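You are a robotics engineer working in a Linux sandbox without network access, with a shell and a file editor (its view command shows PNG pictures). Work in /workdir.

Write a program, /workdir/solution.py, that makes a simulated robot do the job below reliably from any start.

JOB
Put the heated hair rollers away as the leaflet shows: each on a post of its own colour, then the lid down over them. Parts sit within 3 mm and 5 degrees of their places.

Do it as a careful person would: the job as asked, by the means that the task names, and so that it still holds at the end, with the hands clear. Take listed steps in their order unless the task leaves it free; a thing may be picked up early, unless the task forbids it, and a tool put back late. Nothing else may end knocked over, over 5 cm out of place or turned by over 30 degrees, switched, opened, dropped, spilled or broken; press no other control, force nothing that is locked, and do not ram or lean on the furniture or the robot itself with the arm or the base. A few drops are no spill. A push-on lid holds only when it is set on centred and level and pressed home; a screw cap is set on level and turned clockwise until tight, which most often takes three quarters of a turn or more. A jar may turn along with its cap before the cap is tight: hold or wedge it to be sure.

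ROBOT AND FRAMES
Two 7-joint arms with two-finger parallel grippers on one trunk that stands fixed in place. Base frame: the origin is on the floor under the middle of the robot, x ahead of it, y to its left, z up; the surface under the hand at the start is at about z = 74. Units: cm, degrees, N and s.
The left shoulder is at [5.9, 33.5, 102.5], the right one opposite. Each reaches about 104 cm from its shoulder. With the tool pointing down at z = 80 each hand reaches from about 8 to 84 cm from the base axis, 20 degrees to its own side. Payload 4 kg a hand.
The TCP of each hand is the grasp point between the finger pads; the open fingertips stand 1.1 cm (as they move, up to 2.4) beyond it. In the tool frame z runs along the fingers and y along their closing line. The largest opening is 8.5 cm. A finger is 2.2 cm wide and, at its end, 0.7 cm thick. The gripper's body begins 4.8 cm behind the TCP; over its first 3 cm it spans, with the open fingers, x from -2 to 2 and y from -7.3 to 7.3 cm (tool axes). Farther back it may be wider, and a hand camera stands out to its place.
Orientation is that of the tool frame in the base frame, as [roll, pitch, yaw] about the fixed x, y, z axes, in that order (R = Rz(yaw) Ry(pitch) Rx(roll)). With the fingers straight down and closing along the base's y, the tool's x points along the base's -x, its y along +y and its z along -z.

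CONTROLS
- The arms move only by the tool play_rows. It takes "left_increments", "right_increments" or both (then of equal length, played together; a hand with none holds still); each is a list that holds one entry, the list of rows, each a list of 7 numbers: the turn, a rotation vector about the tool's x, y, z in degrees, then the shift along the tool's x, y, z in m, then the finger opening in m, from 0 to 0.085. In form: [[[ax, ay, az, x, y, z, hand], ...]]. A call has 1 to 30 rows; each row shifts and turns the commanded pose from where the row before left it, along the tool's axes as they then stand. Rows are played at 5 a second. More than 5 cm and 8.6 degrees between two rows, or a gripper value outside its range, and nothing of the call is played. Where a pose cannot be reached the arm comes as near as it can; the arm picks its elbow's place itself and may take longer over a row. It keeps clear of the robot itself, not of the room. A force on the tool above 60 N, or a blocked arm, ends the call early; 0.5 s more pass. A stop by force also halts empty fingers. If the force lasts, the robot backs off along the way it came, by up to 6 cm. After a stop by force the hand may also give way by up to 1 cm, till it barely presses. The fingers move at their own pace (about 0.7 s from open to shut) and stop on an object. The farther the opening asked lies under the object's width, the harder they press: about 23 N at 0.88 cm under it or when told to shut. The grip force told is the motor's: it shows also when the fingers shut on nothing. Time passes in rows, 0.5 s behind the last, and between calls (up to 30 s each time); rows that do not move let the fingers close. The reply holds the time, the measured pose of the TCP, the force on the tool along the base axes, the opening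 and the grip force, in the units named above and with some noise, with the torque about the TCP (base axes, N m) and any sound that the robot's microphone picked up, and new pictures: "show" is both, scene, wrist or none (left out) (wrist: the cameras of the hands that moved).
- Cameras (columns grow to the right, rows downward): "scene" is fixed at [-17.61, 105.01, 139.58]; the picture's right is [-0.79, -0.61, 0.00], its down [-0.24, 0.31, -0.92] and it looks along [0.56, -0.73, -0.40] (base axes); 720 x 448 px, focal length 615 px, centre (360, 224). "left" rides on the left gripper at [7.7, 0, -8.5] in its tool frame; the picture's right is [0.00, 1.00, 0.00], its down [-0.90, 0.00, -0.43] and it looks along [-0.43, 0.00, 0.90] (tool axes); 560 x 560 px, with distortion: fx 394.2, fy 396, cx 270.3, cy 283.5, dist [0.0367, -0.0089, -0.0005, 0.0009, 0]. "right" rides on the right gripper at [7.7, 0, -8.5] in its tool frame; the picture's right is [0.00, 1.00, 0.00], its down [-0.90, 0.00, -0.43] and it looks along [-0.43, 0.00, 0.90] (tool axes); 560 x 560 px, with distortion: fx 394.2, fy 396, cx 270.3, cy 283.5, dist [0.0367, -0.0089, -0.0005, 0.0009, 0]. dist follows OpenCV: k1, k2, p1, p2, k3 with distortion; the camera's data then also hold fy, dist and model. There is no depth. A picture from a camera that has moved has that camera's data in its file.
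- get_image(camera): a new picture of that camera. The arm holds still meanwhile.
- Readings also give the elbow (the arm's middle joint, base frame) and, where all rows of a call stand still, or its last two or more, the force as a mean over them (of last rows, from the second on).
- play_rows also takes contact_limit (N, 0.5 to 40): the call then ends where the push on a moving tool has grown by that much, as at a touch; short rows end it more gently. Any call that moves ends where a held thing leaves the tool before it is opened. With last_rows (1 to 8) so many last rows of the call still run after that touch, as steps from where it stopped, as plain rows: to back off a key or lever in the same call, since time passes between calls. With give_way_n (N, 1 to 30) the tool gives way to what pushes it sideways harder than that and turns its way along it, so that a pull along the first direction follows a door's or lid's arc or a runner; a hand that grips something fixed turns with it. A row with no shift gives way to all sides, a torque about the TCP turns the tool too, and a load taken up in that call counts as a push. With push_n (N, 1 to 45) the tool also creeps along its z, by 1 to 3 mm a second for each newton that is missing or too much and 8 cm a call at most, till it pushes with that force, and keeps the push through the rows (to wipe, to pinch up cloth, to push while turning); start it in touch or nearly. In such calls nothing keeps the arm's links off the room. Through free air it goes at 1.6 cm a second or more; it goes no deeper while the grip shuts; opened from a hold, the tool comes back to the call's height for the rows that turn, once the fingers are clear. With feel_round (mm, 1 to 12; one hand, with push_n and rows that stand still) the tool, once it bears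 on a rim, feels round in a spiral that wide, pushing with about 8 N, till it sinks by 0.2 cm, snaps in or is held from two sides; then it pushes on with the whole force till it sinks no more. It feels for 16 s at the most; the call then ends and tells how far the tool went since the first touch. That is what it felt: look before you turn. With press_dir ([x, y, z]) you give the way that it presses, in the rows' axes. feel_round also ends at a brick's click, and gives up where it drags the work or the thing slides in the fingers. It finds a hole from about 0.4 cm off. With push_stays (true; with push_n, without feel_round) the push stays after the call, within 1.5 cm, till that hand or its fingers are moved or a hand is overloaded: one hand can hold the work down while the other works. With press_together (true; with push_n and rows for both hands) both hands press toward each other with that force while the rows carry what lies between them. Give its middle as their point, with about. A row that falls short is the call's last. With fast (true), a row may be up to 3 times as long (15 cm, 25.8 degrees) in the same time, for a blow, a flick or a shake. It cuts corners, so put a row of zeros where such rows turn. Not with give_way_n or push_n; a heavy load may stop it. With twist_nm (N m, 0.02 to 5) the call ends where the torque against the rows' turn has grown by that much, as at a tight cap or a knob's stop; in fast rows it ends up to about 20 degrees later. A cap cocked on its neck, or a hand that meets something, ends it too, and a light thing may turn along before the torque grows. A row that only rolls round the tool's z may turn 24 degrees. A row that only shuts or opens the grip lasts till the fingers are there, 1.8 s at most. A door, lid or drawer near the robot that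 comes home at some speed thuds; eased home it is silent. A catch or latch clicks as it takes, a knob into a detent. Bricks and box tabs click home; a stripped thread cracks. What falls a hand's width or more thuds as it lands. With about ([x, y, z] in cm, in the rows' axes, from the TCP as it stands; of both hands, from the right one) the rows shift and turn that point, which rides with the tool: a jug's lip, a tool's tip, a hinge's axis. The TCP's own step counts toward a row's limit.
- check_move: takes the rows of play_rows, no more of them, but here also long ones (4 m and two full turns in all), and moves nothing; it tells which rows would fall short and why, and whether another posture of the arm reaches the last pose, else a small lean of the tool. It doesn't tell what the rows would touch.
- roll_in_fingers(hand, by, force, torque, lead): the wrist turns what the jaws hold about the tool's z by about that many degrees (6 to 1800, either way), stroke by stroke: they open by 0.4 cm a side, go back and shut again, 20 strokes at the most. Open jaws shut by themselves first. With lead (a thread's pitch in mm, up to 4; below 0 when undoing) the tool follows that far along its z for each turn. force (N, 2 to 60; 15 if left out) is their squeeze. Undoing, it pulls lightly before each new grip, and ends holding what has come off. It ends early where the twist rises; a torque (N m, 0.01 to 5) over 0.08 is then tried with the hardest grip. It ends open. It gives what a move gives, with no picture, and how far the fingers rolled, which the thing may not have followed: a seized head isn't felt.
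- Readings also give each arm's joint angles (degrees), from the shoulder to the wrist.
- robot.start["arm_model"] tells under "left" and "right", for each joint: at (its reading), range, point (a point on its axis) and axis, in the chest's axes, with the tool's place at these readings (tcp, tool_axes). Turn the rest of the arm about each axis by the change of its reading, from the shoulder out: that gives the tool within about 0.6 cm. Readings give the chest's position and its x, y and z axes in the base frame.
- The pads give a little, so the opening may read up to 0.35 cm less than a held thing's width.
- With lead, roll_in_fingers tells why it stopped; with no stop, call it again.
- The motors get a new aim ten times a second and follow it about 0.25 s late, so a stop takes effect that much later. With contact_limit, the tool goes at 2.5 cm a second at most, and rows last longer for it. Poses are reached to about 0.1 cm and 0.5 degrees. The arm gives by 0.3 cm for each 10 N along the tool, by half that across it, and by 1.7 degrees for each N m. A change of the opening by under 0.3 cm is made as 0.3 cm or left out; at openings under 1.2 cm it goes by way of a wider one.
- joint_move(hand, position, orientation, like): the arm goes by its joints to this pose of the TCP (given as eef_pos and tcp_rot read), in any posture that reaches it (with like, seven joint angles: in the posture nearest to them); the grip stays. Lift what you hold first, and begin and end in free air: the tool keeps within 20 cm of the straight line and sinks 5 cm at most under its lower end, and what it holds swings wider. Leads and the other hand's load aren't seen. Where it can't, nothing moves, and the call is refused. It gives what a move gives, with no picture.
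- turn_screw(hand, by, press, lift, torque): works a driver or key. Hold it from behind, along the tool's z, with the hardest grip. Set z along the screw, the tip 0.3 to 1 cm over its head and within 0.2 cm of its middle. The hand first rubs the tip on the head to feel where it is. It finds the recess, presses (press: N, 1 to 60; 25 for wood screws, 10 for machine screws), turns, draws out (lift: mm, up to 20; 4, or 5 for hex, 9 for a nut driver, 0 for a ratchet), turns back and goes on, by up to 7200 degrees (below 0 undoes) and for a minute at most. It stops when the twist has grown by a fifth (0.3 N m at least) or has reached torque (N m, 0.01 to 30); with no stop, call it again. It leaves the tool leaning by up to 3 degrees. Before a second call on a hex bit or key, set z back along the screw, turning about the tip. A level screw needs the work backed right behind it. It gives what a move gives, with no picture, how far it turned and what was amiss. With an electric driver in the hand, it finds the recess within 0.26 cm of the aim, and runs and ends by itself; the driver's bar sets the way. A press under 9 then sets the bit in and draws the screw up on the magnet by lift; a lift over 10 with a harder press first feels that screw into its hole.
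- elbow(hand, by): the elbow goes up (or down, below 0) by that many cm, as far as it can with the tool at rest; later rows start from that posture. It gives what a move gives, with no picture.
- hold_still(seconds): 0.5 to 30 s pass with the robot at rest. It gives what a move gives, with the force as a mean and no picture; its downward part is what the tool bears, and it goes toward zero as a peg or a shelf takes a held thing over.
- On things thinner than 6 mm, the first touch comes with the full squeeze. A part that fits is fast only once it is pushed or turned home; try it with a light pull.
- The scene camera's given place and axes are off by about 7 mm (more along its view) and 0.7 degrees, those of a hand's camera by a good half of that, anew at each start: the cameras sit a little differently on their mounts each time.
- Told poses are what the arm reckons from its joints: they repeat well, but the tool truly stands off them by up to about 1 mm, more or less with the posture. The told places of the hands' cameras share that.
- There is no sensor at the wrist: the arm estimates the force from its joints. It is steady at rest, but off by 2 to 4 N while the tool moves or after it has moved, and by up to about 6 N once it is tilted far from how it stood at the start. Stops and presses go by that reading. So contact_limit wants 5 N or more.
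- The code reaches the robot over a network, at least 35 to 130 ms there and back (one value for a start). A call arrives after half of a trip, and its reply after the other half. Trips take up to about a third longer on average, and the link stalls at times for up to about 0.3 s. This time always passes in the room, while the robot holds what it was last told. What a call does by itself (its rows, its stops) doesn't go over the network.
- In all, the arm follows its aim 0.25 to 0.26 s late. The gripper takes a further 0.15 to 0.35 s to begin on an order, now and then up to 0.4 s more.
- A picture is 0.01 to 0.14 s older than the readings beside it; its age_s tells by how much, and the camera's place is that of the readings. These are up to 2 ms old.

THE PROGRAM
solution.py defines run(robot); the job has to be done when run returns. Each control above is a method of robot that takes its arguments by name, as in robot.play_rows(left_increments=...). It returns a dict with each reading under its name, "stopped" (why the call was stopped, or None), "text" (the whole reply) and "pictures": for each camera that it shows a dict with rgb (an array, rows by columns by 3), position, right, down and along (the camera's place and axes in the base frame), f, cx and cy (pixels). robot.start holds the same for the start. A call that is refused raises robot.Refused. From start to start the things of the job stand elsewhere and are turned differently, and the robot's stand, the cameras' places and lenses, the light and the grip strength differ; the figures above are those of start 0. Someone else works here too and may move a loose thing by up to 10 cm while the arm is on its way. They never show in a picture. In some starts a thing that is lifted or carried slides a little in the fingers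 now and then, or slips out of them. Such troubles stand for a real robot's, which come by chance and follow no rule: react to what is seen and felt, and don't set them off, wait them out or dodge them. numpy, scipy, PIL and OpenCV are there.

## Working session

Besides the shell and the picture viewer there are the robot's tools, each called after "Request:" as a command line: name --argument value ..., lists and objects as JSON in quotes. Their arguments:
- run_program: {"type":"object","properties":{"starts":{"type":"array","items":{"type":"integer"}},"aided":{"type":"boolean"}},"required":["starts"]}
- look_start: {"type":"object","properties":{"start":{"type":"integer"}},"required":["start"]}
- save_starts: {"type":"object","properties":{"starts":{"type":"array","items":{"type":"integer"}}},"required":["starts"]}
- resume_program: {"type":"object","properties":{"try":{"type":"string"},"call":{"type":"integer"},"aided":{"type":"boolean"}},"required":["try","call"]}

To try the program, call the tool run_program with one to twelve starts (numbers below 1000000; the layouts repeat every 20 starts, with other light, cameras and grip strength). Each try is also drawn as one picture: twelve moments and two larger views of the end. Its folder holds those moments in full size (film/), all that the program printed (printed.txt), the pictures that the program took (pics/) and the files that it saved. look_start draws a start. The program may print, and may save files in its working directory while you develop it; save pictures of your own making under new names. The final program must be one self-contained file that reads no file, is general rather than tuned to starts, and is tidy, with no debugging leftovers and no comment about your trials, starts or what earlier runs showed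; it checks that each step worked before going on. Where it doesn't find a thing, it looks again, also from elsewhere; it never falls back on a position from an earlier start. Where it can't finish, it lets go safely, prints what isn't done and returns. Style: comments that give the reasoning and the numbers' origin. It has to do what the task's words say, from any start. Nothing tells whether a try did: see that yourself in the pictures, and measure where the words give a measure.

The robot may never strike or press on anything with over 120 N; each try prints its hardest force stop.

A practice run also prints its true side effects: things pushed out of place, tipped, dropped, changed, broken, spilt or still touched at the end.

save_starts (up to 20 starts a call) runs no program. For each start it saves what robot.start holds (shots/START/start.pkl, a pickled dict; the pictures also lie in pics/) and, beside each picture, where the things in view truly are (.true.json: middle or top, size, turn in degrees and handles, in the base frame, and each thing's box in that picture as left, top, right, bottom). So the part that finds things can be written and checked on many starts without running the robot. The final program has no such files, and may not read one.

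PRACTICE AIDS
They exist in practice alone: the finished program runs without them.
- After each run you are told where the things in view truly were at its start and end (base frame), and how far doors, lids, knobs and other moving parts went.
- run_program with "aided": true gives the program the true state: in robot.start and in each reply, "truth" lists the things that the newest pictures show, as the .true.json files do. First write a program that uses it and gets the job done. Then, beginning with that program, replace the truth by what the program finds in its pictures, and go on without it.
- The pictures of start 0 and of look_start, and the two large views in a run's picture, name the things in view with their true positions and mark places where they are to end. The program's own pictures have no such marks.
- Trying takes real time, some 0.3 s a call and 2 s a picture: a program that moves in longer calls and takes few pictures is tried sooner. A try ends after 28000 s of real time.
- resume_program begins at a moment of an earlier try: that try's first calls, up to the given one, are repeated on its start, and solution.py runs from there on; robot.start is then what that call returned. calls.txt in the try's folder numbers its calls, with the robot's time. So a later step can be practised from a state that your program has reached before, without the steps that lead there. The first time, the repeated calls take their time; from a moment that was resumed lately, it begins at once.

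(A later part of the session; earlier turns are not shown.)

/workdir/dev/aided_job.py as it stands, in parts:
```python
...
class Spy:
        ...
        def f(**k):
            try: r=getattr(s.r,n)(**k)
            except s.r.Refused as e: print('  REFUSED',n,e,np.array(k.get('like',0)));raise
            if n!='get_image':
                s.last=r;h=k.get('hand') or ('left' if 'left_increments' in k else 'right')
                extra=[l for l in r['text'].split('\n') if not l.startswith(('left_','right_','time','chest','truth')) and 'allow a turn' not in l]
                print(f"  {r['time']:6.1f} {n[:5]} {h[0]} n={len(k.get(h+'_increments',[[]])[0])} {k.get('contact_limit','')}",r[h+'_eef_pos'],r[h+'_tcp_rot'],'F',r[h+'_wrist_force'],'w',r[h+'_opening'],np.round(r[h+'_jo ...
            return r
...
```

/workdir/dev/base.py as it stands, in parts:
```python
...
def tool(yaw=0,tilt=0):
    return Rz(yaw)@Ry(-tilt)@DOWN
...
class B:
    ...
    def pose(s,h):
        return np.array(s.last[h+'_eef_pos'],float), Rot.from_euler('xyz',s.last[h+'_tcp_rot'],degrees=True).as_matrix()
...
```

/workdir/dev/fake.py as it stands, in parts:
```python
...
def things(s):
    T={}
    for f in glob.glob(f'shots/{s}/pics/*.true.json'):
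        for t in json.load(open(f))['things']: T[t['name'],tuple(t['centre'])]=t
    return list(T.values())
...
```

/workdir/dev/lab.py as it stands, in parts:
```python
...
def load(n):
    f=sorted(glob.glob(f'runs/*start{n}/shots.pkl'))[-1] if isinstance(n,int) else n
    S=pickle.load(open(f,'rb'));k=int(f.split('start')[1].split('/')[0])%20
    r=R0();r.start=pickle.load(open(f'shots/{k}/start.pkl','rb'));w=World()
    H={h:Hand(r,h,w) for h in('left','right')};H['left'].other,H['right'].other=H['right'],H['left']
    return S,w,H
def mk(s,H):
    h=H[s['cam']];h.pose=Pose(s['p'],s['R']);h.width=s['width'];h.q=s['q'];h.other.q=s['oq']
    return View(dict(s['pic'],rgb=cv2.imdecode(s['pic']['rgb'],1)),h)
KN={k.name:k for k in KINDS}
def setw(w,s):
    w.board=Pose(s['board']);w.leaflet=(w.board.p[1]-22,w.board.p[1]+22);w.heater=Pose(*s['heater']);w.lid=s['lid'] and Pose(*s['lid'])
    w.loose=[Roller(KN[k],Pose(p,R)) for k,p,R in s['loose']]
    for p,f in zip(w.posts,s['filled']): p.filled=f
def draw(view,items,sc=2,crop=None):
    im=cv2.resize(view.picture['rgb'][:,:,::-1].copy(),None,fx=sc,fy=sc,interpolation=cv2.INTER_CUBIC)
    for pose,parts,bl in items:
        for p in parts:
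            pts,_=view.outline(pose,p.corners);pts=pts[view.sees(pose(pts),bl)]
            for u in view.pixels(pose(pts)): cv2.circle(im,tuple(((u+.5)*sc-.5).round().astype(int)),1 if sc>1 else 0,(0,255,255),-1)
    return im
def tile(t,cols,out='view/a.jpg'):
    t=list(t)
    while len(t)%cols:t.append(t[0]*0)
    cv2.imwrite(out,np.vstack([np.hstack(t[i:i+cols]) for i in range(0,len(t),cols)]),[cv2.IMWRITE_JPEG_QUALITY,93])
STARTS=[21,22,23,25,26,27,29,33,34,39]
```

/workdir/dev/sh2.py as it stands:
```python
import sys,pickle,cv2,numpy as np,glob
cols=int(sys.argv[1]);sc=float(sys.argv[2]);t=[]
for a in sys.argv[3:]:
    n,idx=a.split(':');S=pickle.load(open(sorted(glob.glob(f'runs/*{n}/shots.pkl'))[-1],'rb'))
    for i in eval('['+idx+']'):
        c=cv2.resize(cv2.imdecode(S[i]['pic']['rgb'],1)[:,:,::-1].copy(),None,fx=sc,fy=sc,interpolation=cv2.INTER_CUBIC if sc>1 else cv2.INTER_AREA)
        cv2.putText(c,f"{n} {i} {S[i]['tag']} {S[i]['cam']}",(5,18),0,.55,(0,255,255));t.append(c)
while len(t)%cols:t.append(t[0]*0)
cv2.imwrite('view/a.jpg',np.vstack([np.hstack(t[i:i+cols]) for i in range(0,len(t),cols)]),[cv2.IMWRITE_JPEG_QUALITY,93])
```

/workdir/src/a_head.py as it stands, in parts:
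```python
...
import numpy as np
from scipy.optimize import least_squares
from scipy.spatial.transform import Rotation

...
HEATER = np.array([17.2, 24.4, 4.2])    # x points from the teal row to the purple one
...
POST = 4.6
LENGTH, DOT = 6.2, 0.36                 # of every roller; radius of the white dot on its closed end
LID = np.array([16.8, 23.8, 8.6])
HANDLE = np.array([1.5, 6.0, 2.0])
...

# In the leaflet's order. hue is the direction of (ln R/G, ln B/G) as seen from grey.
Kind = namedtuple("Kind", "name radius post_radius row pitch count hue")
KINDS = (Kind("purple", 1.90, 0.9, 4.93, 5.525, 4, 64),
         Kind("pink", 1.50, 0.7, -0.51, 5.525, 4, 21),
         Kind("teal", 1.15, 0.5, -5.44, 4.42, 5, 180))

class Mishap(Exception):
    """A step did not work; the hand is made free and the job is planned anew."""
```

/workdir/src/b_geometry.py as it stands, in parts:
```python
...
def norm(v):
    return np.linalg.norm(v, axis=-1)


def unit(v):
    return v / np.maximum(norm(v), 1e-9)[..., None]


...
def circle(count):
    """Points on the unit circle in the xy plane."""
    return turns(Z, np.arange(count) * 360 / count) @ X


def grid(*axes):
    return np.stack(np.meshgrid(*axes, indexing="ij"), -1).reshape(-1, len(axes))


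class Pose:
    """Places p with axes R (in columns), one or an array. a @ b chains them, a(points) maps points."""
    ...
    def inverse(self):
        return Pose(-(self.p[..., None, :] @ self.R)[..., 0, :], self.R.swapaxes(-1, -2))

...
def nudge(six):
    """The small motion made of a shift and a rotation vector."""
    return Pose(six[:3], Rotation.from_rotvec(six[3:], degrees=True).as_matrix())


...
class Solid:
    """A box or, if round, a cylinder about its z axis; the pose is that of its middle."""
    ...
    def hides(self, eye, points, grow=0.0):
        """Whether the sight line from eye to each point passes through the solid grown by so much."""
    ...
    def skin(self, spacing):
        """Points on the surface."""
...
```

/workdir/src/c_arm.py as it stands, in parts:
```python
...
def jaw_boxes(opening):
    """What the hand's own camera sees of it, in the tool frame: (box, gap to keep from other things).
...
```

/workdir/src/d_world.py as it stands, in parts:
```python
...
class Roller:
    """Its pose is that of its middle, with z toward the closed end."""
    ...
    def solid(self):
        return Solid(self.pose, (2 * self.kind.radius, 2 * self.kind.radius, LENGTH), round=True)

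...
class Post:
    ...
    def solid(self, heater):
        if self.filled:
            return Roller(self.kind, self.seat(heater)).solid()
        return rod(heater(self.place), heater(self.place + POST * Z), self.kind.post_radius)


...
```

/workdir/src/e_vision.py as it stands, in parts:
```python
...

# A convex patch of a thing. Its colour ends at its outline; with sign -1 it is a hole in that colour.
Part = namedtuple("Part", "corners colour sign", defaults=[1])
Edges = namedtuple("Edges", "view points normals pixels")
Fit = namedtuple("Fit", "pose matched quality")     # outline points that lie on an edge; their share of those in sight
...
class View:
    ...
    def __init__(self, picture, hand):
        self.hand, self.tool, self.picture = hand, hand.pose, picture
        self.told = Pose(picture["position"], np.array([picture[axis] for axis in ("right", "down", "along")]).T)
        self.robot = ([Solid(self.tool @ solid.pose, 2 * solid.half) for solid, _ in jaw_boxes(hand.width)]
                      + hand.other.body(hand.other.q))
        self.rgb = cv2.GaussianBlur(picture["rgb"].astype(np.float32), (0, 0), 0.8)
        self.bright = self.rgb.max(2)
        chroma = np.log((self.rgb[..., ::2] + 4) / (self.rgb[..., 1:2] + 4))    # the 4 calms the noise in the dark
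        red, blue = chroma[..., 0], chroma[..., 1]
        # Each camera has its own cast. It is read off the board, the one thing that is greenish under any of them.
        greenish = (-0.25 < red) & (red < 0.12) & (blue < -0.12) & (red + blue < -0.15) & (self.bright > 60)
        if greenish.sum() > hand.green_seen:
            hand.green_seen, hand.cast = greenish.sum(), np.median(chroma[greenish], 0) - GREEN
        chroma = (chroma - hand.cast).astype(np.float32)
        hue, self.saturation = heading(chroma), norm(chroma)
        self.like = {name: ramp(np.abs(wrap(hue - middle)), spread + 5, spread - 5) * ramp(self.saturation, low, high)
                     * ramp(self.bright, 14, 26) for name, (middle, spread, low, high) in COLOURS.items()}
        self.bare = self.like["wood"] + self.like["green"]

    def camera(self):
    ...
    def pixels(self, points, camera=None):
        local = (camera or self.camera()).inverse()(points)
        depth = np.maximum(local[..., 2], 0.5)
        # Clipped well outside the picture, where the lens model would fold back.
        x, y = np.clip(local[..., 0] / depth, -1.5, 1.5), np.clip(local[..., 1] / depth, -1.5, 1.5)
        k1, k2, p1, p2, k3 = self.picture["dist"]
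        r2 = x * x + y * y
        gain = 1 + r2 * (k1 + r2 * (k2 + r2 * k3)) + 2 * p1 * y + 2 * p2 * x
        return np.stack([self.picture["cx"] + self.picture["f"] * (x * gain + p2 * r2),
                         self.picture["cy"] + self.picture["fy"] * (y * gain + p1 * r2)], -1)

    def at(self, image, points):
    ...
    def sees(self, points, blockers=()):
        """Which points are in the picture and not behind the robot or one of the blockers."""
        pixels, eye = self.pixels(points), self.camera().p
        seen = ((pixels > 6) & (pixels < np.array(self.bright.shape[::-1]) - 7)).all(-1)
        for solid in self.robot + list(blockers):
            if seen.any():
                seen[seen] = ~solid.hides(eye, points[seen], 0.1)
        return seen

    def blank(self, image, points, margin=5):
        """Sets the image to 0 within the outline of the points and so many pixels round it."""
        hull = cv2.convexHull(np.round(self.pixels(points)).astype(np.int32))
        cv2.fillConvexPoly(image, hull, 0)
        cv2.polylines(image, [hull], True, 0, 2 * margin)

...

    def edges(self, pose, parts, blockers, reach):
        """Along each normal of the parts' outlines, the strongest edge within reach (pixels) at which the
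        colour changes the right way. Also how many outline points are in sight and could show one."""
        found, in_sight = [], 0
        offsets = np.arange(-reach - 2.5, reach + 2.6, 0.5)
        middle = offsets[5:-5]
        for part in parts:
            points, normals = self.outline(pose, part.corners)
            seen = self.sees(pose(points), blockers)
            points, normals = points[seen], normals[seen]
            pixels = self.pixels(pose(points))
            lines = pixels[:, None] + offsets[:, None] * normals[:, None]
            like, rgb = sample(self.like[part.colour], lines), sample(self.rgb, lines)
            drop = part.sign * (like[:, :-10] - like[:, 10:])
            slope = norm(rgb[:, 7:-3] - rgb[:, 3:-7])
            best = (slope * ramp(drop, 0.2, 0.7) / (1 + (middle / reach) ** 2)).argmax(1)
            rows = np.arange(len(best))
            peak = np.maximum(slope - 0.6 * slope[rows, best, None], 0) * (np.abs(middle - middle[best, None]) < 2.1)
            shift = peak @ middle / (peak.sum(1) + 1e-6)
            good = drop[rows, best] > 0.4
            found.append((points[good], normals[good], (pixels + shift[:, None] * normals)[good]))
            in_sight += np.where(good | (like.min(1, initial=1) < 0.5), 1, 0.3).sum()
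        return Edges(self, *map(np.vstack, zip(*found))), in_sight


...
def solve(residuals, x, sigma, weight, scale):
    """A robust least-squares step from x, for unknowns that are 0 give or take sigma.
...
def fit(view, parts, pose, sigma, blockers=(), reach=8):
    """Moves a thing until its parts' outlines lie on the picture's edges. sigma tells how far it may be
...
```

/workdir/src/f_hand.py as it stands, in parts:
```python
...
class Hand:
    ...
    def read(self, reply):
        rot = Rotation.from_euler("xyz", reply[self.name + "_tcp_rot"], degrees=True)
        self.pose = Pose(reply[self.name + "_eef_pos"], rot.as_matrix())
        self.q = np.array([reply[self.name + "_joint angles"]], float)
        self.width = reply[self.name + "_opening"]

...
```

View /workdir/view/a.jpg

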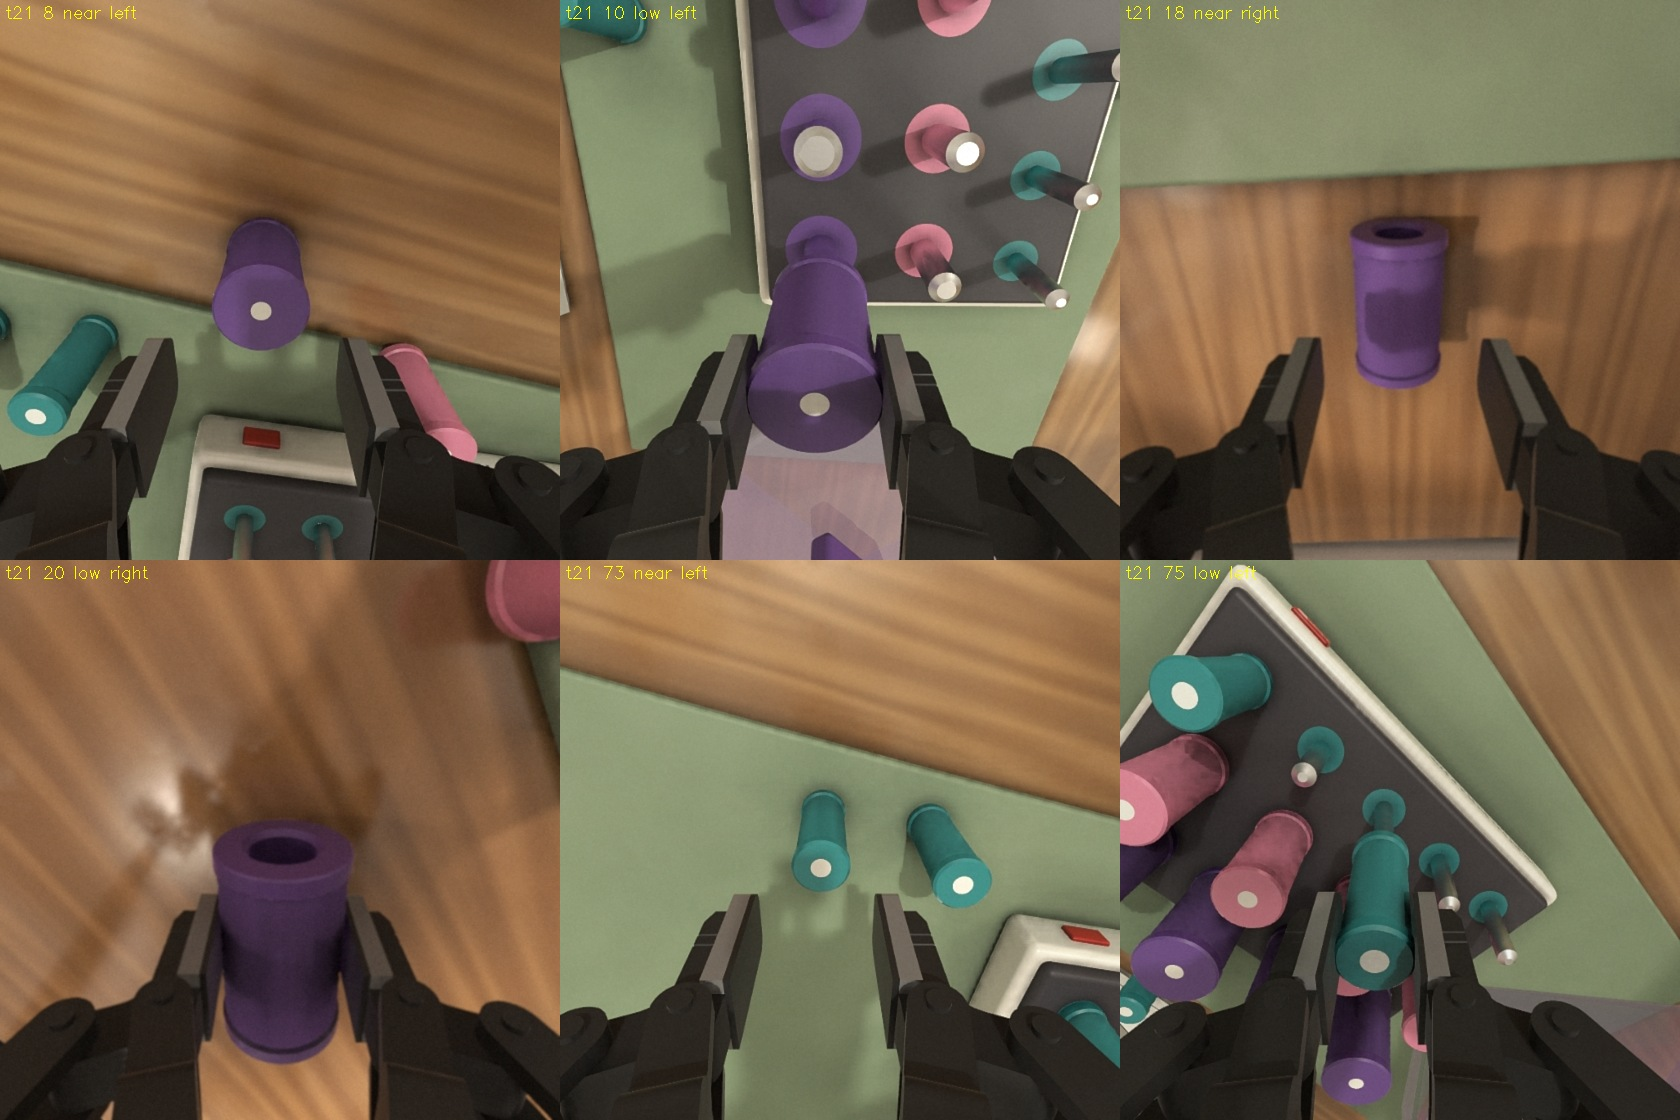

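```bash
cd /workdir && export OMP_NUM_THREADS=1 && cat > src/e_finding.py <<'E'


# ---------------------------------------------------------------- the heater

def disc(centre, radius):
    return centre + radius * circle(48)


def heater_parts(world):
    """The coloured ring at the foot of each free post and the white dot on each seated roller."""
    return [Part(disc(post.place + LENGTH * Z, DOT), post.kind.name, -1) if post.filled
            else Part(disc(post.place, post.kind.radius), post.kind.name) for post in world.posts]


def heater_blockers(world, heater):
    return [post.solid(heater) for post in world.posts]
E
cat > dev/f1.py <<'E'
exec(open('dev/lab.py').read())
S,w,H=load(21);t=[]
for i in (0,3,4,5,10,75):
    s=S[i];setw(w,s);v=mk(s,H);P=heater_parts(w);bl=heater_blockers(w,w.heater)
    t0=time.time();f=fit(v,P,w.heater,[1,1,1,1,1,1],bl,10)
    print(i,f.pose.p-w.heater.p,Rotation.from_matrix(np.array(f.pose.R@w.heater.R.T)).as_rotvec(degrees=True),f.matched,f.quality,time.time()-t0)
    t.append(draw(v,[(f.pose,P,heater_blockers(w,f.pose))],1))
tile(t,3)
E
python dev/f1.py
```

```text
0 [-0.43 -0.37  0.18] [-0.05  0.35 -0.3 ] 443 0.9630434782608696 0.053983211517333984
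3 [0.21 0.29 0.22] [ 0.14 -0.07 -0.47] 314 1.0 0.04428243637084961
4 [0.24 0.26 0.48] [ 0.05 -0.27 -0.29] 485 0.9623015873015873 0.05407977104187012
5 [-0.36  0.46  0.29] [ 0.21 -0.02 -0.31] 424 0.9380530973451328 0.054424285888671875
10 [ 0.31 -0.31  0.37] [-0.1  -0.1  -0.34] 349 0.9488852637302881 0.04513287544250488
75 [ 0.01 -0.47  0.33] [-0.35  0.31 -0.39] 224 0.7368421052631579 0.043074846267700195
```

View /workdir/view/a.jpg

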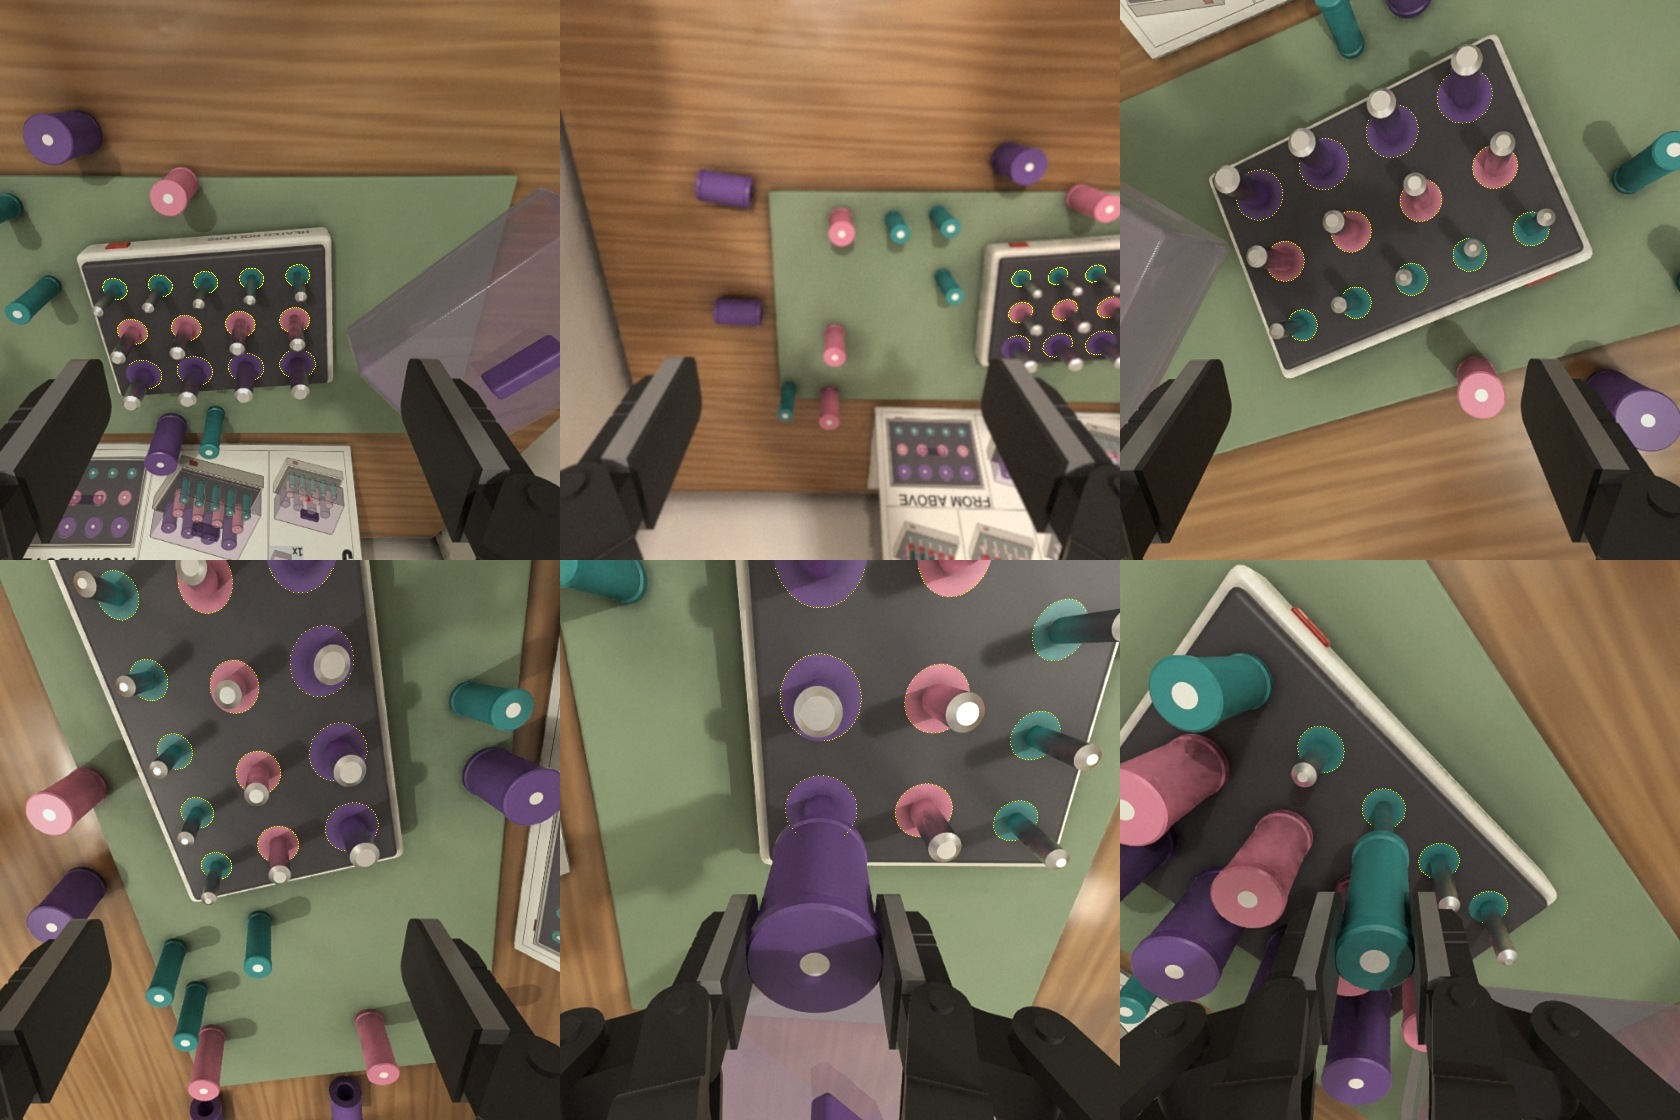

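```bash
cd /workdir && export OMP_NUM_THREADS=1 && python - <<'E'
s=open('src/e_finding.py').read()
s=s.replace("    return [post.solid(heater) for post in world.posts]","    return [post.solid(heater + -0.15 * Z) for post in world.posts]     # sunk a little, so as not to hide their own dots")
open('src/e_finding.py','w').write(s)
E
cat > dev/f2.py <<'E'
exec(open('dev/lab.py').read())
out={}
for n in eval(sys.argv[1]):
    S,w,H=load(n);E={'left':[],'right':[]}
    for i,s in enumerate(S):
        if n==33 and i>69 or s['tag'].startswith('lid'): continue
        setw(w,s);v=mk(s,H);P=heater_parts(w);bl=heater_blockers(w,w.heater)+[o.solid() for o in w.loose]
        if s['held']: bl.append(Roller(KN[s['held'][0]],v.tool@Pose(*s['held'][1:])).solid())
        f=fit(v,P,w.heater,[1,1,1,1,1,1],bl,12)
        if f.matched>150 and f.quality>.7:
            e,_=v.edges(f.pose,P,bl,3)
            E[s['cam']].append((i,s['tag'],e.points,e.normals,e.pixels,np.array(v.told.p),np.array(v.told.R),{k:x for k,x in v.picture.items() if k!='rgb'},s['p'],s['R']))
    print(n,len(E['left']),len(E['right']),flush=True)
    pickle.dump((E,S[0]['heater']),open(f'view/E{n}.pkl','wb'))
E
python dev/f2.py "STARTS[:5]" & python dev/f2.py "STARTS[5:]"; wait
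```

```text
21 35 7
27 15 30
22 14 25
29 17 22
33 17 8
23 27 11
34 24 3
25 12 19
39 13 16
26 18 17
```

```bash
cd /workdir && export OMP_NUM_THREADS=1 && cat > dev/f3.py <<'E'
exec(open('dev/lab.py').read())
class V(View):
    def __init__(s,pic,told): s.picture=pic;s.told=told
for n in eval(sys.argv[1]):
    E,h0=pickle.load(open(f'view/E{n}.pkl','rb'));h0=Pose(*h0)
    D=[]
    for k,c in enumerate(('left','right')):
        for i,tag,pts,nr,px,p,R,pic,tp,tR in E[c]:
            sub=slice(None,None,2);pts,nr,px=pts[sub],nr[sub],px[sub]
            kind=np.argmin(np.abs(pts[:,:1]-[K.row for K in KINDS]),1);isdot=pts[:,2]>6
            pitch=np.array([K.pitch for K in KINDS])[kind];off=np.array([.5,.5,0])[kind]
            cy=(np.round(pts[:,1]/pitch-off)+off)*pitch;c0=np.c_[np.array([K.row for K in KINDS])[kind],cy,pts[:,2]]
            D.append((k,tag,pts,nr,px,V(pic,Pose(p,R)),kind,isdot,c0,unit(pts-c0)))
    def res(x,split=False):
        h=h0@nudge(np.r_[x[0],x[1],x[2],0,0,x[3]]);M=[nudge(x[4:10]),nudge(x[10:16])];out=[]
        for k,tag,pts,nr,px,v,kind,isdot,c0,u in D:
            q=pts+u*np.where(isdot,x[19],x[16:19][kind])[:,None]+Z*(isdot*x[20])[:,None]+X*np.r_[0,x[21],x[22]][kind][:,None]
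            p=v.pixels(h(q),v.told@M[k]);cc=np.array([v.picture['cx'],v.picture['cy']])
            p=(p-cc)*(1+x[27+k]/1000)+cc+x[23+2*k:25+2*k]
            out.append(((p-px)*nr).sum(1))
        return out if split else np.concatenate(out)
    x=np.zeros(29);sig=np.r_[2,2,1,2,[1,1,1,1,1,1]*2,[.2]*7,[float(sys.argv[2])]*4,[float(sys.argv[2])*3]*2]
    for w in (3,1,.5): x=solve(res,x,sig,.2,w)
    r=res(x,True)
    print(n,'h',x[:4],'L',x[4:10],'R',x[10:16]);print('    rad',np.round(x[16:20]*100,1),'dotz',x[20].round(3),'rows',x[21:23],'c',x[23:27],'f',x[27:],'mad',np.median(np.abs(np.concatenate(r))).round(2),'worst',sorted([(float(np.median(np.abs(a)).round(1)),d[1]) for a,d in zip(r,D)])[-3:],flush=True)
E
python dev/f3.py "STARTS[:5]" 2 > view/o1 & python dev/f3.py "STARTS[5:]" 2 > view/o2; wait; cat view/o1 view/o2
```

```text
21 h [-0.06  0.02 -0.   -0.36] L [ 0.29 -0.06  0.51 -0.44  0.06  0.12] R [-0.29 -0.18  0.23  0.23  0.04 -0.2 ]
    rad [1.1 1.3 0.8 4.7] dotz 0.0 rows [0.03 0.05] c [-0.64 -0.32 -0.37 -1.43] f [-0.59 -0.6 ] mad 0.29 worst [(0.6, 'over'), (0.7, 'low'), (0.8, 'after')]
22 h [-0.08 -0.01  0.22  0.04] L [-0.29 -0.11  0.24 -0.14  0.28  0.3 ] R [ 0.23  0.06  0.35  0.6   0.09 -0.19]
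    rad [1.2 1.6 1.2 4.1] dotz 0.069 rows [0.04 0.07] c [-0.61  0.49  0.32 -1.12] f [-6.64 -3.07] mad 0.61 worst [(1.8, 'after'), (1.9, 'over'), (2.3, 'low')]
23 h [ 0.   -0.    0.03 -0.09] L [-0.16 -0.35  0.14 -0.15  0.03  0.28] R [ 0.3  -0.31 -0.45 -0.37  0.04 -0.13]
    rad [1.4 1.9 1.6 4.6] dotz 0.047 rows [0.02 0.03] c [-0.34 -0.51  0.54 -1.01] f [-2.25 -1.26] mad 0.24 worst [(0.5, 'over'), (0.5, 'over'), (0.7, 'after')]
25 h [-0.03  0.01  0.06 -0.05] L [-0.02  0.22 -1.3   0.2   0.3   0.54] R [-0.36 -0.12  0.73  0.18 -0.02 -0.19]
    rad [1.3 1.5 1.  4.9] dotz 0.012 rows [0.02 0.04] c [-0.02 -0.87 -0.33 -0.35] f [-2.03 -2.3 ] mad 0.25 worst [(0.5, 'over'), (0.5, 'over'), (0.6, 'after')]
26 h [ 0.02 -0.02 -0.01  0.1 ] L [-0.07  0.44  1.46  0.11 -0.07  0.43] R [-0.05 -0.11  0.19 -0.05 -0.08 -0.66]
    rad [0.3 1.6 1.3 4.5] dotz -0.0 rows [-0.01  0.02] c [-0.95 -0.64 -0.62 -0.59] f [-6.75  2.85] mad 0.42 worst [(0.9, 'after'), (0.9, 'over'), (1.1, 'over')]
27 h [0.   0.01 0.03 0.06] L [ 0.04 -0.15 -0.11  0.03 -0.14  0.14] R [ 0.16  0.11  0.13 -0.11  0.   -0.56]
    rad [0.8 0.7 0.7 4.1] dotz 0.039 rows [0.02 0.05] c [-1.75 -0.88 -0.8   0.1 ] f [-1.24  1.82] mad 0.36 worst [(0.7, 'over'), (0.7, 'over'), (0.8, 'over')]
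29 h [-0.03  0.01  0.   -0.19] L [-0.03 -0.53  0.2  -0.07  0.34 -0.03] R [ 0.13 -0.14 -0.44  0.39  0.06 -0.55]
    rad [0.9 0.9 0.8 4. ] dotz 0.031 rows [0.02 0.03] c [-1.07 -1.57 -0.27 -1.89] f [-1.93  2.51] mad 0.31 worst [(0.6, 'over'), (0.7, 'calib'), (0.8, 'over')]
33 h [ 0.02 -0.   -0.06 -0.19] L [-0.22  0.4  -0.05  0.23 -0.5  -0.07] R [-0.    0.1  -0.79  0.29 -0.01 -0.39]
    rad [0.9 1.  0.8 0. ] dotz 0.0 rows [0.02 0.04] c [-0.6  -0.58 -0.68 -0.14] f [-0.01  0.84] mad 0.18 worst [(0.4, 'low'), (0.5, 'after'), (0.7, 'low')]
34 h [-0.03  0.03  0.04  0.35] L [-0.43  0.2   0.34 -0.04 -0.16 -0.43] R [ 0.13  0.35 -0.27 -0.43  0.36  0.45]
    rad [1.1 1.1 0.9 4.2] dotz 0.009 rows [0.04 0.06] c [-0.35 -0.38 -0.19 -0.35] f [-0.81 -0.24] mad 0.3 worst [(0.7, 'low'), (0.8, 'over'), (1.0, 'low')]
39 h [-0.03  0.    0.03  0.1 ] L [-0.19  0.67 -0.02 -0.27  0.25 -0.07] R [-0.22 -0.45 -0.83 -0.07 -0.08  0.28]
    rad [1.1 2.  1.9 4. ] dotz -0.101 rows [0.03 0.04] c [-1.16  0.94 -3.91 -0.41] f [2.43 0.06] mad 0.41 worst [(1.0, 'calib'), (1.1, 'calib'), (1.6, 'after')]
```

```bash
cd /workdir && export OMP_NUM_THREADS=1 && cat > dev/f4.py <<'E'
exec(open('dev/lab.py').read())
class V(View):
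    def __init__(s,pic,told): s.picture=pic;s.told=told
np.set_printoptions(precision=3)
NS=14;AT=np.zeros((NS,NS));BT=np.zeros(NS)
for n in STARTS:
    E,h0=pickle.load(open(f'view/E{n}.pkl','rb'));h0=Pose(*h0);A=np.zeros((NS,NS));B=np.zeros(NS);m=[]
    for k,c in enumerate(('left','right')):
        for i,tag,pts,nr,px,p,R,pic,tp,tR in E[c]:
            kind=np.argmin(np.abs(pts[:,:1]-[K.row for K in KINDS]),1);isdot=pts[:,2]>6
            pitch=np.array([K.pitch for K in KINDS])[kind];off=np.array([.5,.5,0])[kind]
            cy=(np.round(pts[:,1]/pitch-off)+off)*pitch;c0=np.c_[np.array([K.row for K in KINDS])[kind],cy,pts[:,2]];u=unit(pts-c0);v=V(pic,Pose(p,R))
            def res(x,y):
                q=pts+u*np.where(isdot,y[3]+.04,y[:3][kind])[:,None]+Z*(isdot*y[4])[:,None]+X*np.r_[0,y[5],y[6]][kind][:,None]+Y*(cy/pitch*np.r_[0,y[7],y[8]][kind])[:,None]+Z*np.r_[0,y[12],y[13]][kind][:,None]
                P=v.pixels((h0@nudge(x))(q),v.told);cc=np.array([v.picture['cx'],v.picture['cy']])
                P=(P-cc)*(1+y[11]/100)+cc+y[9:11]
                return ((P-px)*nr).sum(1)
            x=np.zeros(6);y=np.zeros(NS)
            for w in(3,1,.4):x=solve(lambda x:res(x,y),x,[2]*6,1,w)
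            r=res(x,y);w=1/np.sqrt(1+(r/.4)**2);m.append(np.median(np.abs(r)))
            Jx=np.stack([(res(x+1e-3*e,y)-r)/1e-3 for e in np.eye(6)],1)*w[:,None];Jy=np.stack([(res(x,y+1e-3*e)-r)/1e-3 for e in np.eye(NS)],1)*w[:,None]
            Q=np.linalg.qr(Jx)[0];Jy-=Q@(Q.T@Jy);A+=Jy.T@Jy;B+=Jy.T@(r*w)
    print(n,-np.linalg.solve(A+np.eye(NS),B),np.median(m));AT+=A;BT+=B
print(-np.linalg.solve(AT+np.eye(NS),BT))
E
python dev/f4.py
```

```text
21 [ 0.013  0.015  0.01   0.004  0.016  0.008  0.012 -0.001 -0.002 -0.29  -0.494 -0.378 -0.003 -0.018] 0.19644800261045564
22 [ 0.013  0.015  0.01   0.002  0.02   0.007  0.012  0.003 -0.    -0.123 -0.473 -0.372  0.019  0.035] 0.2082959337934606
23 [ 0.018  0.021  0.016  0.004  0.033 -0.004  0.005  0.004  0.003 -0.301 -0.986 -0.009 -0.004 -0.012] 0.23732248285919133
25 [ 0.015  0.015  0.01   0.005  0.031  0.018  0.031 -0.006 -0.005 -0.09  -0.533 -0.358  0.004  0.002] 0.22123350485155902
26 [ 0.013  0.013  0.008  0.003 -0.005  0.001  0.022 -0.009 -0.008  0.375 -0.918 -0.263 -0.002  0.008] 0.22125151473257343
27 [ 0.012  0.011  0.008  0.001  0.017  0.006  0.015 -0.008 -0.003  0.025  0.238 -0.033  0.002 -0.009] 0.16735687957614523
29 [ 0.015  0.014  0.01   0.001 -0.002 -0.001  0.001  0.004  0.002 -0.265 -0.488 -0.393 -0.024 -0.034] 0.18929455127148948
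33 [ 0.011  0.013  0.01  -0.    -0.     0.014  0.021  0.     0.001 -0.052 -0.192  0.143 -0.002  0.002] 0.16475275782970866
34 [ 0.013  0.013  0.01   0.002  0.05   0.019  0.026  0.003 -0.    -0.197  0.037  0.082 -0.005  0.001] 0.18466418128391823
39 [ 0.016  0.019  0.013  0.001  0.012  0.014  0.024  0.    -0.    -0.601 -0.98  -0.199  0.022  0.03 ] 0.1764166230272974
[ 0.013  0.014  0.01   0.002  0.009  0.009  0.018 -0.002 -0.002 -0.068 -0.831 -0.283 -0.004 -0.007]
```

```bash
cd /workdir && export OMP_NUM_THREADS=1 && python - <<'E'
s=open('src/a_head.py').read()
s=s.replace("from scipy.optimize import least_squares\n","")
s=s.replace("LENGTH, DOT = 6.2, 0.36                 # of every roller; radius of the white dot on its closed end\n",
"LENGTH, DOT = 6.2, 0.4                  # of every roller; radius of the white dot on its closed end\nRIM, WAIST = 0.4, 0.08                  # length of the rim at each end, and how much thinner the roller is between\n")
s=s[:s.index("# In the leaflet's order.")]+'''# In the leaflet's order. row is the x of the posts in the heater's frame, pitch their spacing.
Kind = namedtuple("Kind", "name radius post_radius row pitch count")
KINDS = (Kind("purple", 1.90, 0.9, 4.92, 5.525, 4),
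         Kind("pink", 1.50, 0.7, -0.51, 5.525, 4),
         Kind("teal", 1.15, 0.5, -5.43, 4.42, 5))


'''+s[s.index("class Mishap"):]
open('src/a_head.py','w').write(s)

s=open('src/e_vision.py').read()
s=s.replace('''# A convex patch of a thing. Its colour ends at its outline; with sign -1 it is a hole in that colour.
Part = namedtuple("Part", "corners colour sign", defaults=[1])
''','''# A convex piece of a thing. Its colour ends at its outline; with sign -1 it is a hole in that colour.
# waist narrows a roller between its rims.
Part = namedtuple("Part", "corners colour sign waist", defaults=[1, 1.0])
''')
s=s.replace('''        self.bare = self.like["wood"] + self.like["green"]
''','''        self.like["bare"] = self.like["wood"] + self.like["green"]
''')
s=s.replace('''        return np.stack([self.picture["cx"] + self.picture["f"] * (x * gain + p2 * r2),
                         self.picture["cy"] + self.picture["fy"] * (y * gain + p1 * r2)], -1)
''','''        return np.stack([self.picture["cx"] + self.picture["f"] * (x * gain + p2 * r2),
                         self.picture["cy"] + self.picture["fy"] * (y * gain + p1 * r2)], -1) - 0.5    # from a pixel's middle
''')
s=s.replace('''        """Which points are in the picture and not behind the robot or one of the blockers."""''','''        """Which points are in the picture and not behind the robot or one of the blockers.
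        They are raised a little for this, so that a blocker does not hide what lies on it."""''')
s=s.replace("solid.hides(eye, points[seen], 0.1)","solid.hides(eye, points[seen] + 0.2 * Z, 0.1)")
a=s.index("    def blank(");b=s.index("    def edges(")
s=s[:a]+'''    def without(self, solids):
        """An image that is 1, but 0 on the fingers, on the solids and 4 pixels round them."""
        image = np.ones_like(self.bright)
        for solid in self.jaws + solids:
            pixels = self.pixels(solid.skin(2.0))
            pixels = pixels[(np.abs(pixels - len(image) / 2) < len(image)).all(1)]
            if len(pixels):
                hull = cv2.convexHull(np.round(pixels).astype(np.int32))
                cv2.polylines(cv2.fillConvexPoly(image, hull, 0), [hull], True, 0, 8)
        return image

    def outline(self, pose, part):
        """Points about 5 pixels apart on the outline of a part, in its own frame, and the outward normals."""
        pixels = self.pixels(pose(part.corners))
        first = cv2.convexHull(pixels.astype(np.float32), returnPoints=False)[:, 0]
        second = np.roll(first, -1)
        marks = np.append(0, np.cumsum(norm(pixels[second] - pixels[first])))
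        count = int(np.clip(marks[-1] / 5, 12, 300))
        share, index = np.modf(np.interp((np.arange(count) + 0.5) / count * marks[-1], marks, np.arange(len(marks))))
        first, second = (ends[index.astype(int) % len(ends)] for ends in (first, second))
        points = part.corners[first] + share[:, None] * (part.corners[second] - part.corners[first])
        points[np.abs(points[:, 2]) < LENGTH / 2 - RIM, :2] *= part.waist
        return points, unit(pixels[second] - pixels[first])[:, ::-1] * [1, -1]

'''+s[b:]
s=s.replace("self.outline(pose, part.corners)","self.outline(pose, part)")
s=s.replace('''        self.robot = ([Solid(self.tool @ solid.pose, 2 * solid.half) for solid, _ in jaw_boxes(hand.width)]
                      + hand.other.body(hand.other.q))
''','''        self.jaws = [Solid(self.tool @ solid.pose, 2 * solid.half) for solid, _ in jaw_boxes(hand.width)]
        self.robot = self.jaws + hand.other.body(hand.other.q)
''')
open('src/e_vision.py','w').write(s)
s=open('dev/lab.py').read()
s=s.replace("view.outline(pose,p.corners)","view.outline(pose,p)")
s+='''
def calibrated(n,H):
    f=f'view/M{n}.pkl'
    if os.path.exists(f):
        x=pickle.load(open(f,'rb'));H['left'].mount=nudge(x[:6]);H['right'].mount=nudge(x[6:])
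'''
open('dev/lab.py','w').write(s)
E
cat > src/e_finding.py <<'E'


# ---------------------------------------------------------------- the heater

def disc(centre, radius):
    return centre + radius * circle(48)


def heater_parts(world):
    """The coloured ring at the foot of each free post and the white dot on each seated roller."""
    return [Part(disc(post.place + LENGTH * Z, DOT), post.kind.name, -1) if post.filled
            else Part(disc(post.place, post.kind.radius), post.kind.name) for post in world.posts]


def roller_parts(kind):
    body = np.vstack([disc(end * LENGTH / 2 * Z, kind.radius) for end in (-1, 1)])
    return [Part(body, kind.name, 1, 1 - WAIST / kind.radius), Part(disc(LENGTH / 2 * Z, DOT), kind.name, -1)]
E
cat > dev/f5.py <<'E'
# reference mounts from all heater views (pose-based joint solve)
exec(open('dev/lab.py').read())
for n in eval(sys.argv[1]):
    S,w,H=load(n);G=[];C=grid([-7,7],[-10,10],[HEATER[2]])
    for i,s in enumerate(S):
        if n==33 and i>69 or s['tag'].startswith('lid'): continue
        setw(w,s);v=mk(s,H);P=heater_parts(w);bl=w.things()
        if s['held']: bl.append(Roller(KN[s['held'][0]],v.tool@Pose(*s['held'][1:])).solid())
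        f=fit(v,P,w.heater,[1,1,1,1,1,1],[b for b in bl if b.pose.p[2]>77.2 or b.round],12)
        if f.matched>200 and f.quality>.75: G.append((i,s['tag'],s['cam']=='right',v.told,v.told.inverse()(f.pose(C))))
    setw(w,S[0]);h0=w.heater
    def res(x):
        h=(h0@nudge(np.r_[x[0],x[1],0,0,0,x[2]]))(C);M=[nudge(x[3:9]),nudge(x[9:])]
        return np.concatenate([((t@M[k])(c)-h).ravel() for _,_,k,t,c in G])
    x=np.zeros(15)
    for _ in range(2): x=solve(res,x,[1,1,1]+[.3,.3,.6,.4,.4,.4]*2,100,.1)
    r=res(x).reshape(len(G),4,3)
    print(n,len(G),x,'rms centre',np.sqrt((r.mean(1)**2).mean(0)),'corner',np.sqrt(((r-r.mean(1,keepdims=True))**2).mean((0,1))),'max',np.abs(r.mean(1)).max(0),flush=True)
    pickle.dump(x[3:],open(f'view/M{n}.pkl','wb'))
E
python dev/f5.py "STARTS[:5]" > view/o1 2>&1 & python dev/f5.py "STARTS[5:]" > view/o2 2>&1; wait; cat view/o1 view/o2
```

```text
21 12 [-0.06  0.04 -0.27  0.33  0.06  0.44 -0.24  0.01  0.    0.    0.    0.    0.    0.    0.  ] rms centre [0.02 0.02 0.02] corner [0.01 0.   0.02] max [0.06 0.03 0.05]
22 7 [-0.03  0.01  0.08 -0.17 -0.15  0.21  0.08  0.15  0.21  0.21 -0.16  0.39  0.2   0.08 -0.06] rms centre [0.05 0.04 0.04] corner [0.01 0.01 0.02] max [0.08 0.08 0.07]
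23 6 [ 0.02  0.01 -0.02 -0.11 -0.28  0.07 -0.03 -0.05  0.14  0.27 -0.18 -0.46 -0.15 -0.03 -0.13] rms centre [0.02 0.02 0.01] corner [0.   0.   0.02] max [0.03 0.03 0.02]
25 11 [-0.   -0.    0.06  0.02  0.23 -1.38  0.16  0.16  0.38 -0.37 -0.13  0.68  0.19 -0.01 -0.26] rms centre [0.01 0.01 0.02] corner [0.01 0.   0.03] max [0.02 0.03 0.04]
26 5 [ 0.03 -0.05  0.01 -0.01  0.36  1.23 -0.05 -0.15  0.36 -0.09 -0.01  0.23  0.17 -0.11 -0.52] rms centre [0.01 0.01 0.02] corner [0.01 0.01 0.03] max [0.01 0.02 0.03]
27 7 [ 0.01 -0.   -0.    0.1  -0.2  -0.22 -0.08 -0.11  0.18  0.11  0.07  0.13 -0.11  0.16 -0.41] rms centre [0.02 0.02 0.01] corner [0.01 0.   0.02] max [0.05 0.04 0.02]
29 10 [ 0.    0.   -0.22  0.   -0.46  0.1  -0.13  0.29  0.07  0.15 -0.14 -0.5   0.14  0.1  -0.53] rms centre [0.03 0.02 0.03] corner [0.01 0.   0.02] max [0.05 0.05 0.08]
33 7 [ 0.03 -0.01 -0.24 -0.3   0.42 -0.18  0.15 -0.32  0.05 -0.   -0.03 -0.92  0.09  0.07 -0.24] rms centre [0.02 0.01 0.02] corner [0.   0.01 0.02] max [0.04 0.02 0.04]
34 3 [ 0.    0.02  0.12 -0.45  0.16  0.27 -0.07 -0.22 -0.13  0.    0.    0.    0.    0.    0.  ] rms centre [0.   0.01 0.  ] corner [0.   0.   0.02] max [0.01 0.01 0.  ]
39 4 [ 0.04 -0.03  0.13 -0.09  0.58  0.06 -0.25  0.11 -0.15  0.07 -0.39 -0.92  0.15  0.05  0.23] rms centre [0.01 0.01 0.01] corner [0.01 0.01 0.03] max [0.01 0.01 0.01]
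```

```bash
cd /workdir && export OMP_NUM_THREADS=1 && sed -i 's/f.matched>200/f.matched>80/' dev/f5.py; python dev/f5.py "STARTS[:5]" > view/o1 2>&1 & python dev/f5.py "STARTS[5:]" > view/o2 2>&1; wait; cat view/o1 view/o2
```

```text
21 46 [-0.03  0.03 -0.35  0.28 -0.    0.43 -0.32  0.1   0.13 -0.27 -0.15  0.16  0.18  0.01 -0.14] rms centre [0.03 0.02 0.04] corner [0.01 0.01 0.03] max [0.07 0.06 0.14]
22 46 [ 0.09 -0.03  0.07 -0.35 -0.15  0.24  0.02  0.29  0.18  0.23 -0.23  0.43  0.2  -0.03 -0.21] rms centre [0.08 0.05 0.06] corner [0.01 0.01 0.04] max [0.24 0.14 0.15]
23 37 [ 0.03  0.01 -0.1  -0.13 -0.39  0.09 -0.23 -0.07  0.28  0.31 -0.21 -0.46 -0.21 -0.1  -0.06] rms centre [0.03 0.03 0.04] corner [0.01 0.01 0.04] max [0.1  0.16 0.13]
25 41 [-0.    0.01 -0.05  0.    0.2  -1.39  0.11  0.18  0.52 -0.36 -0.14  0.7   0.18 -0.04 -0.19] rms centre [0.02 0.02 0.03] corner [0.01 0.01 0.03] max [0.06 0.05 0.07]
26 37 [ 0.03 -0.02  0.07 -0.08  0.4   1.28 -0.03  0.01  0.43 -0.01 -0.08  0.22 -0.   -0.17 -0.66] rms centre [0.05 0.04 0.06] corner [0.01 0.01 0.04] max [0.12 0.09 0.18]
27 48 [ 0.04  0.01  0.07  0.04 -0.17 -0.16 -0.06  0.03  0.13  0.16  0.05  0.16 -0.1   0.03 -0.57] rms centre [0.03 0.04 0.04] corner [0.01 0.01 0.03] max [0.07 0.08 0.14]
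29 40 [-0.02  0.   -0.19 -0.05 -0.54  0.11 -0.23  0.43  0.03  0.08 -0.18 -0.5   0.07  0.14 -0.56] rms centre [0.04 0.04 0.04] corner [0.01 0.01 0.03] max [0.1  0.08 0.15]
33 23 [ 0.04 -0.01 -0.17 -0.29  0.4  -0.18  0.18 -0.38 -0.04  0.01  0.04 -0.89  0.21 -0.01 -0.4 ] rms centre [0.04 0.02 0.03] corner [0.   0.01 0.03] max [0.09 0.04 0.05]
34 25 [ 0.01  0.02  0.42 -0.46  0.19  0.3  -0.03 -0.14 -0.45  0.22  0.43 -0.3  -0.25  0.12  0.32] rms centre [0.03 0.03 0.04] corner [0.01 0.01 0.03] max [0.07 0.07 0.07]
39 27 [-0.05  0.01  0.05 -0.1   0.61  0.05 -0.22  0.26 -0.02 -0.08 -0.32 -0.95  0.15  0.09  0.26] rms centre [0.08 0.04 0.04] corner [0.02 0.01 0.02] max [0.17 0.12 0.16]
```

```bash
cd /workdir && export OMP_NUM_THREADS=1 && python dev/sh2.py 4 0.85 t21:92,94,96,97 t22:-7,-5,-3,-2 t26:-7,-5,-3,-2
```

```text
(no output)
```

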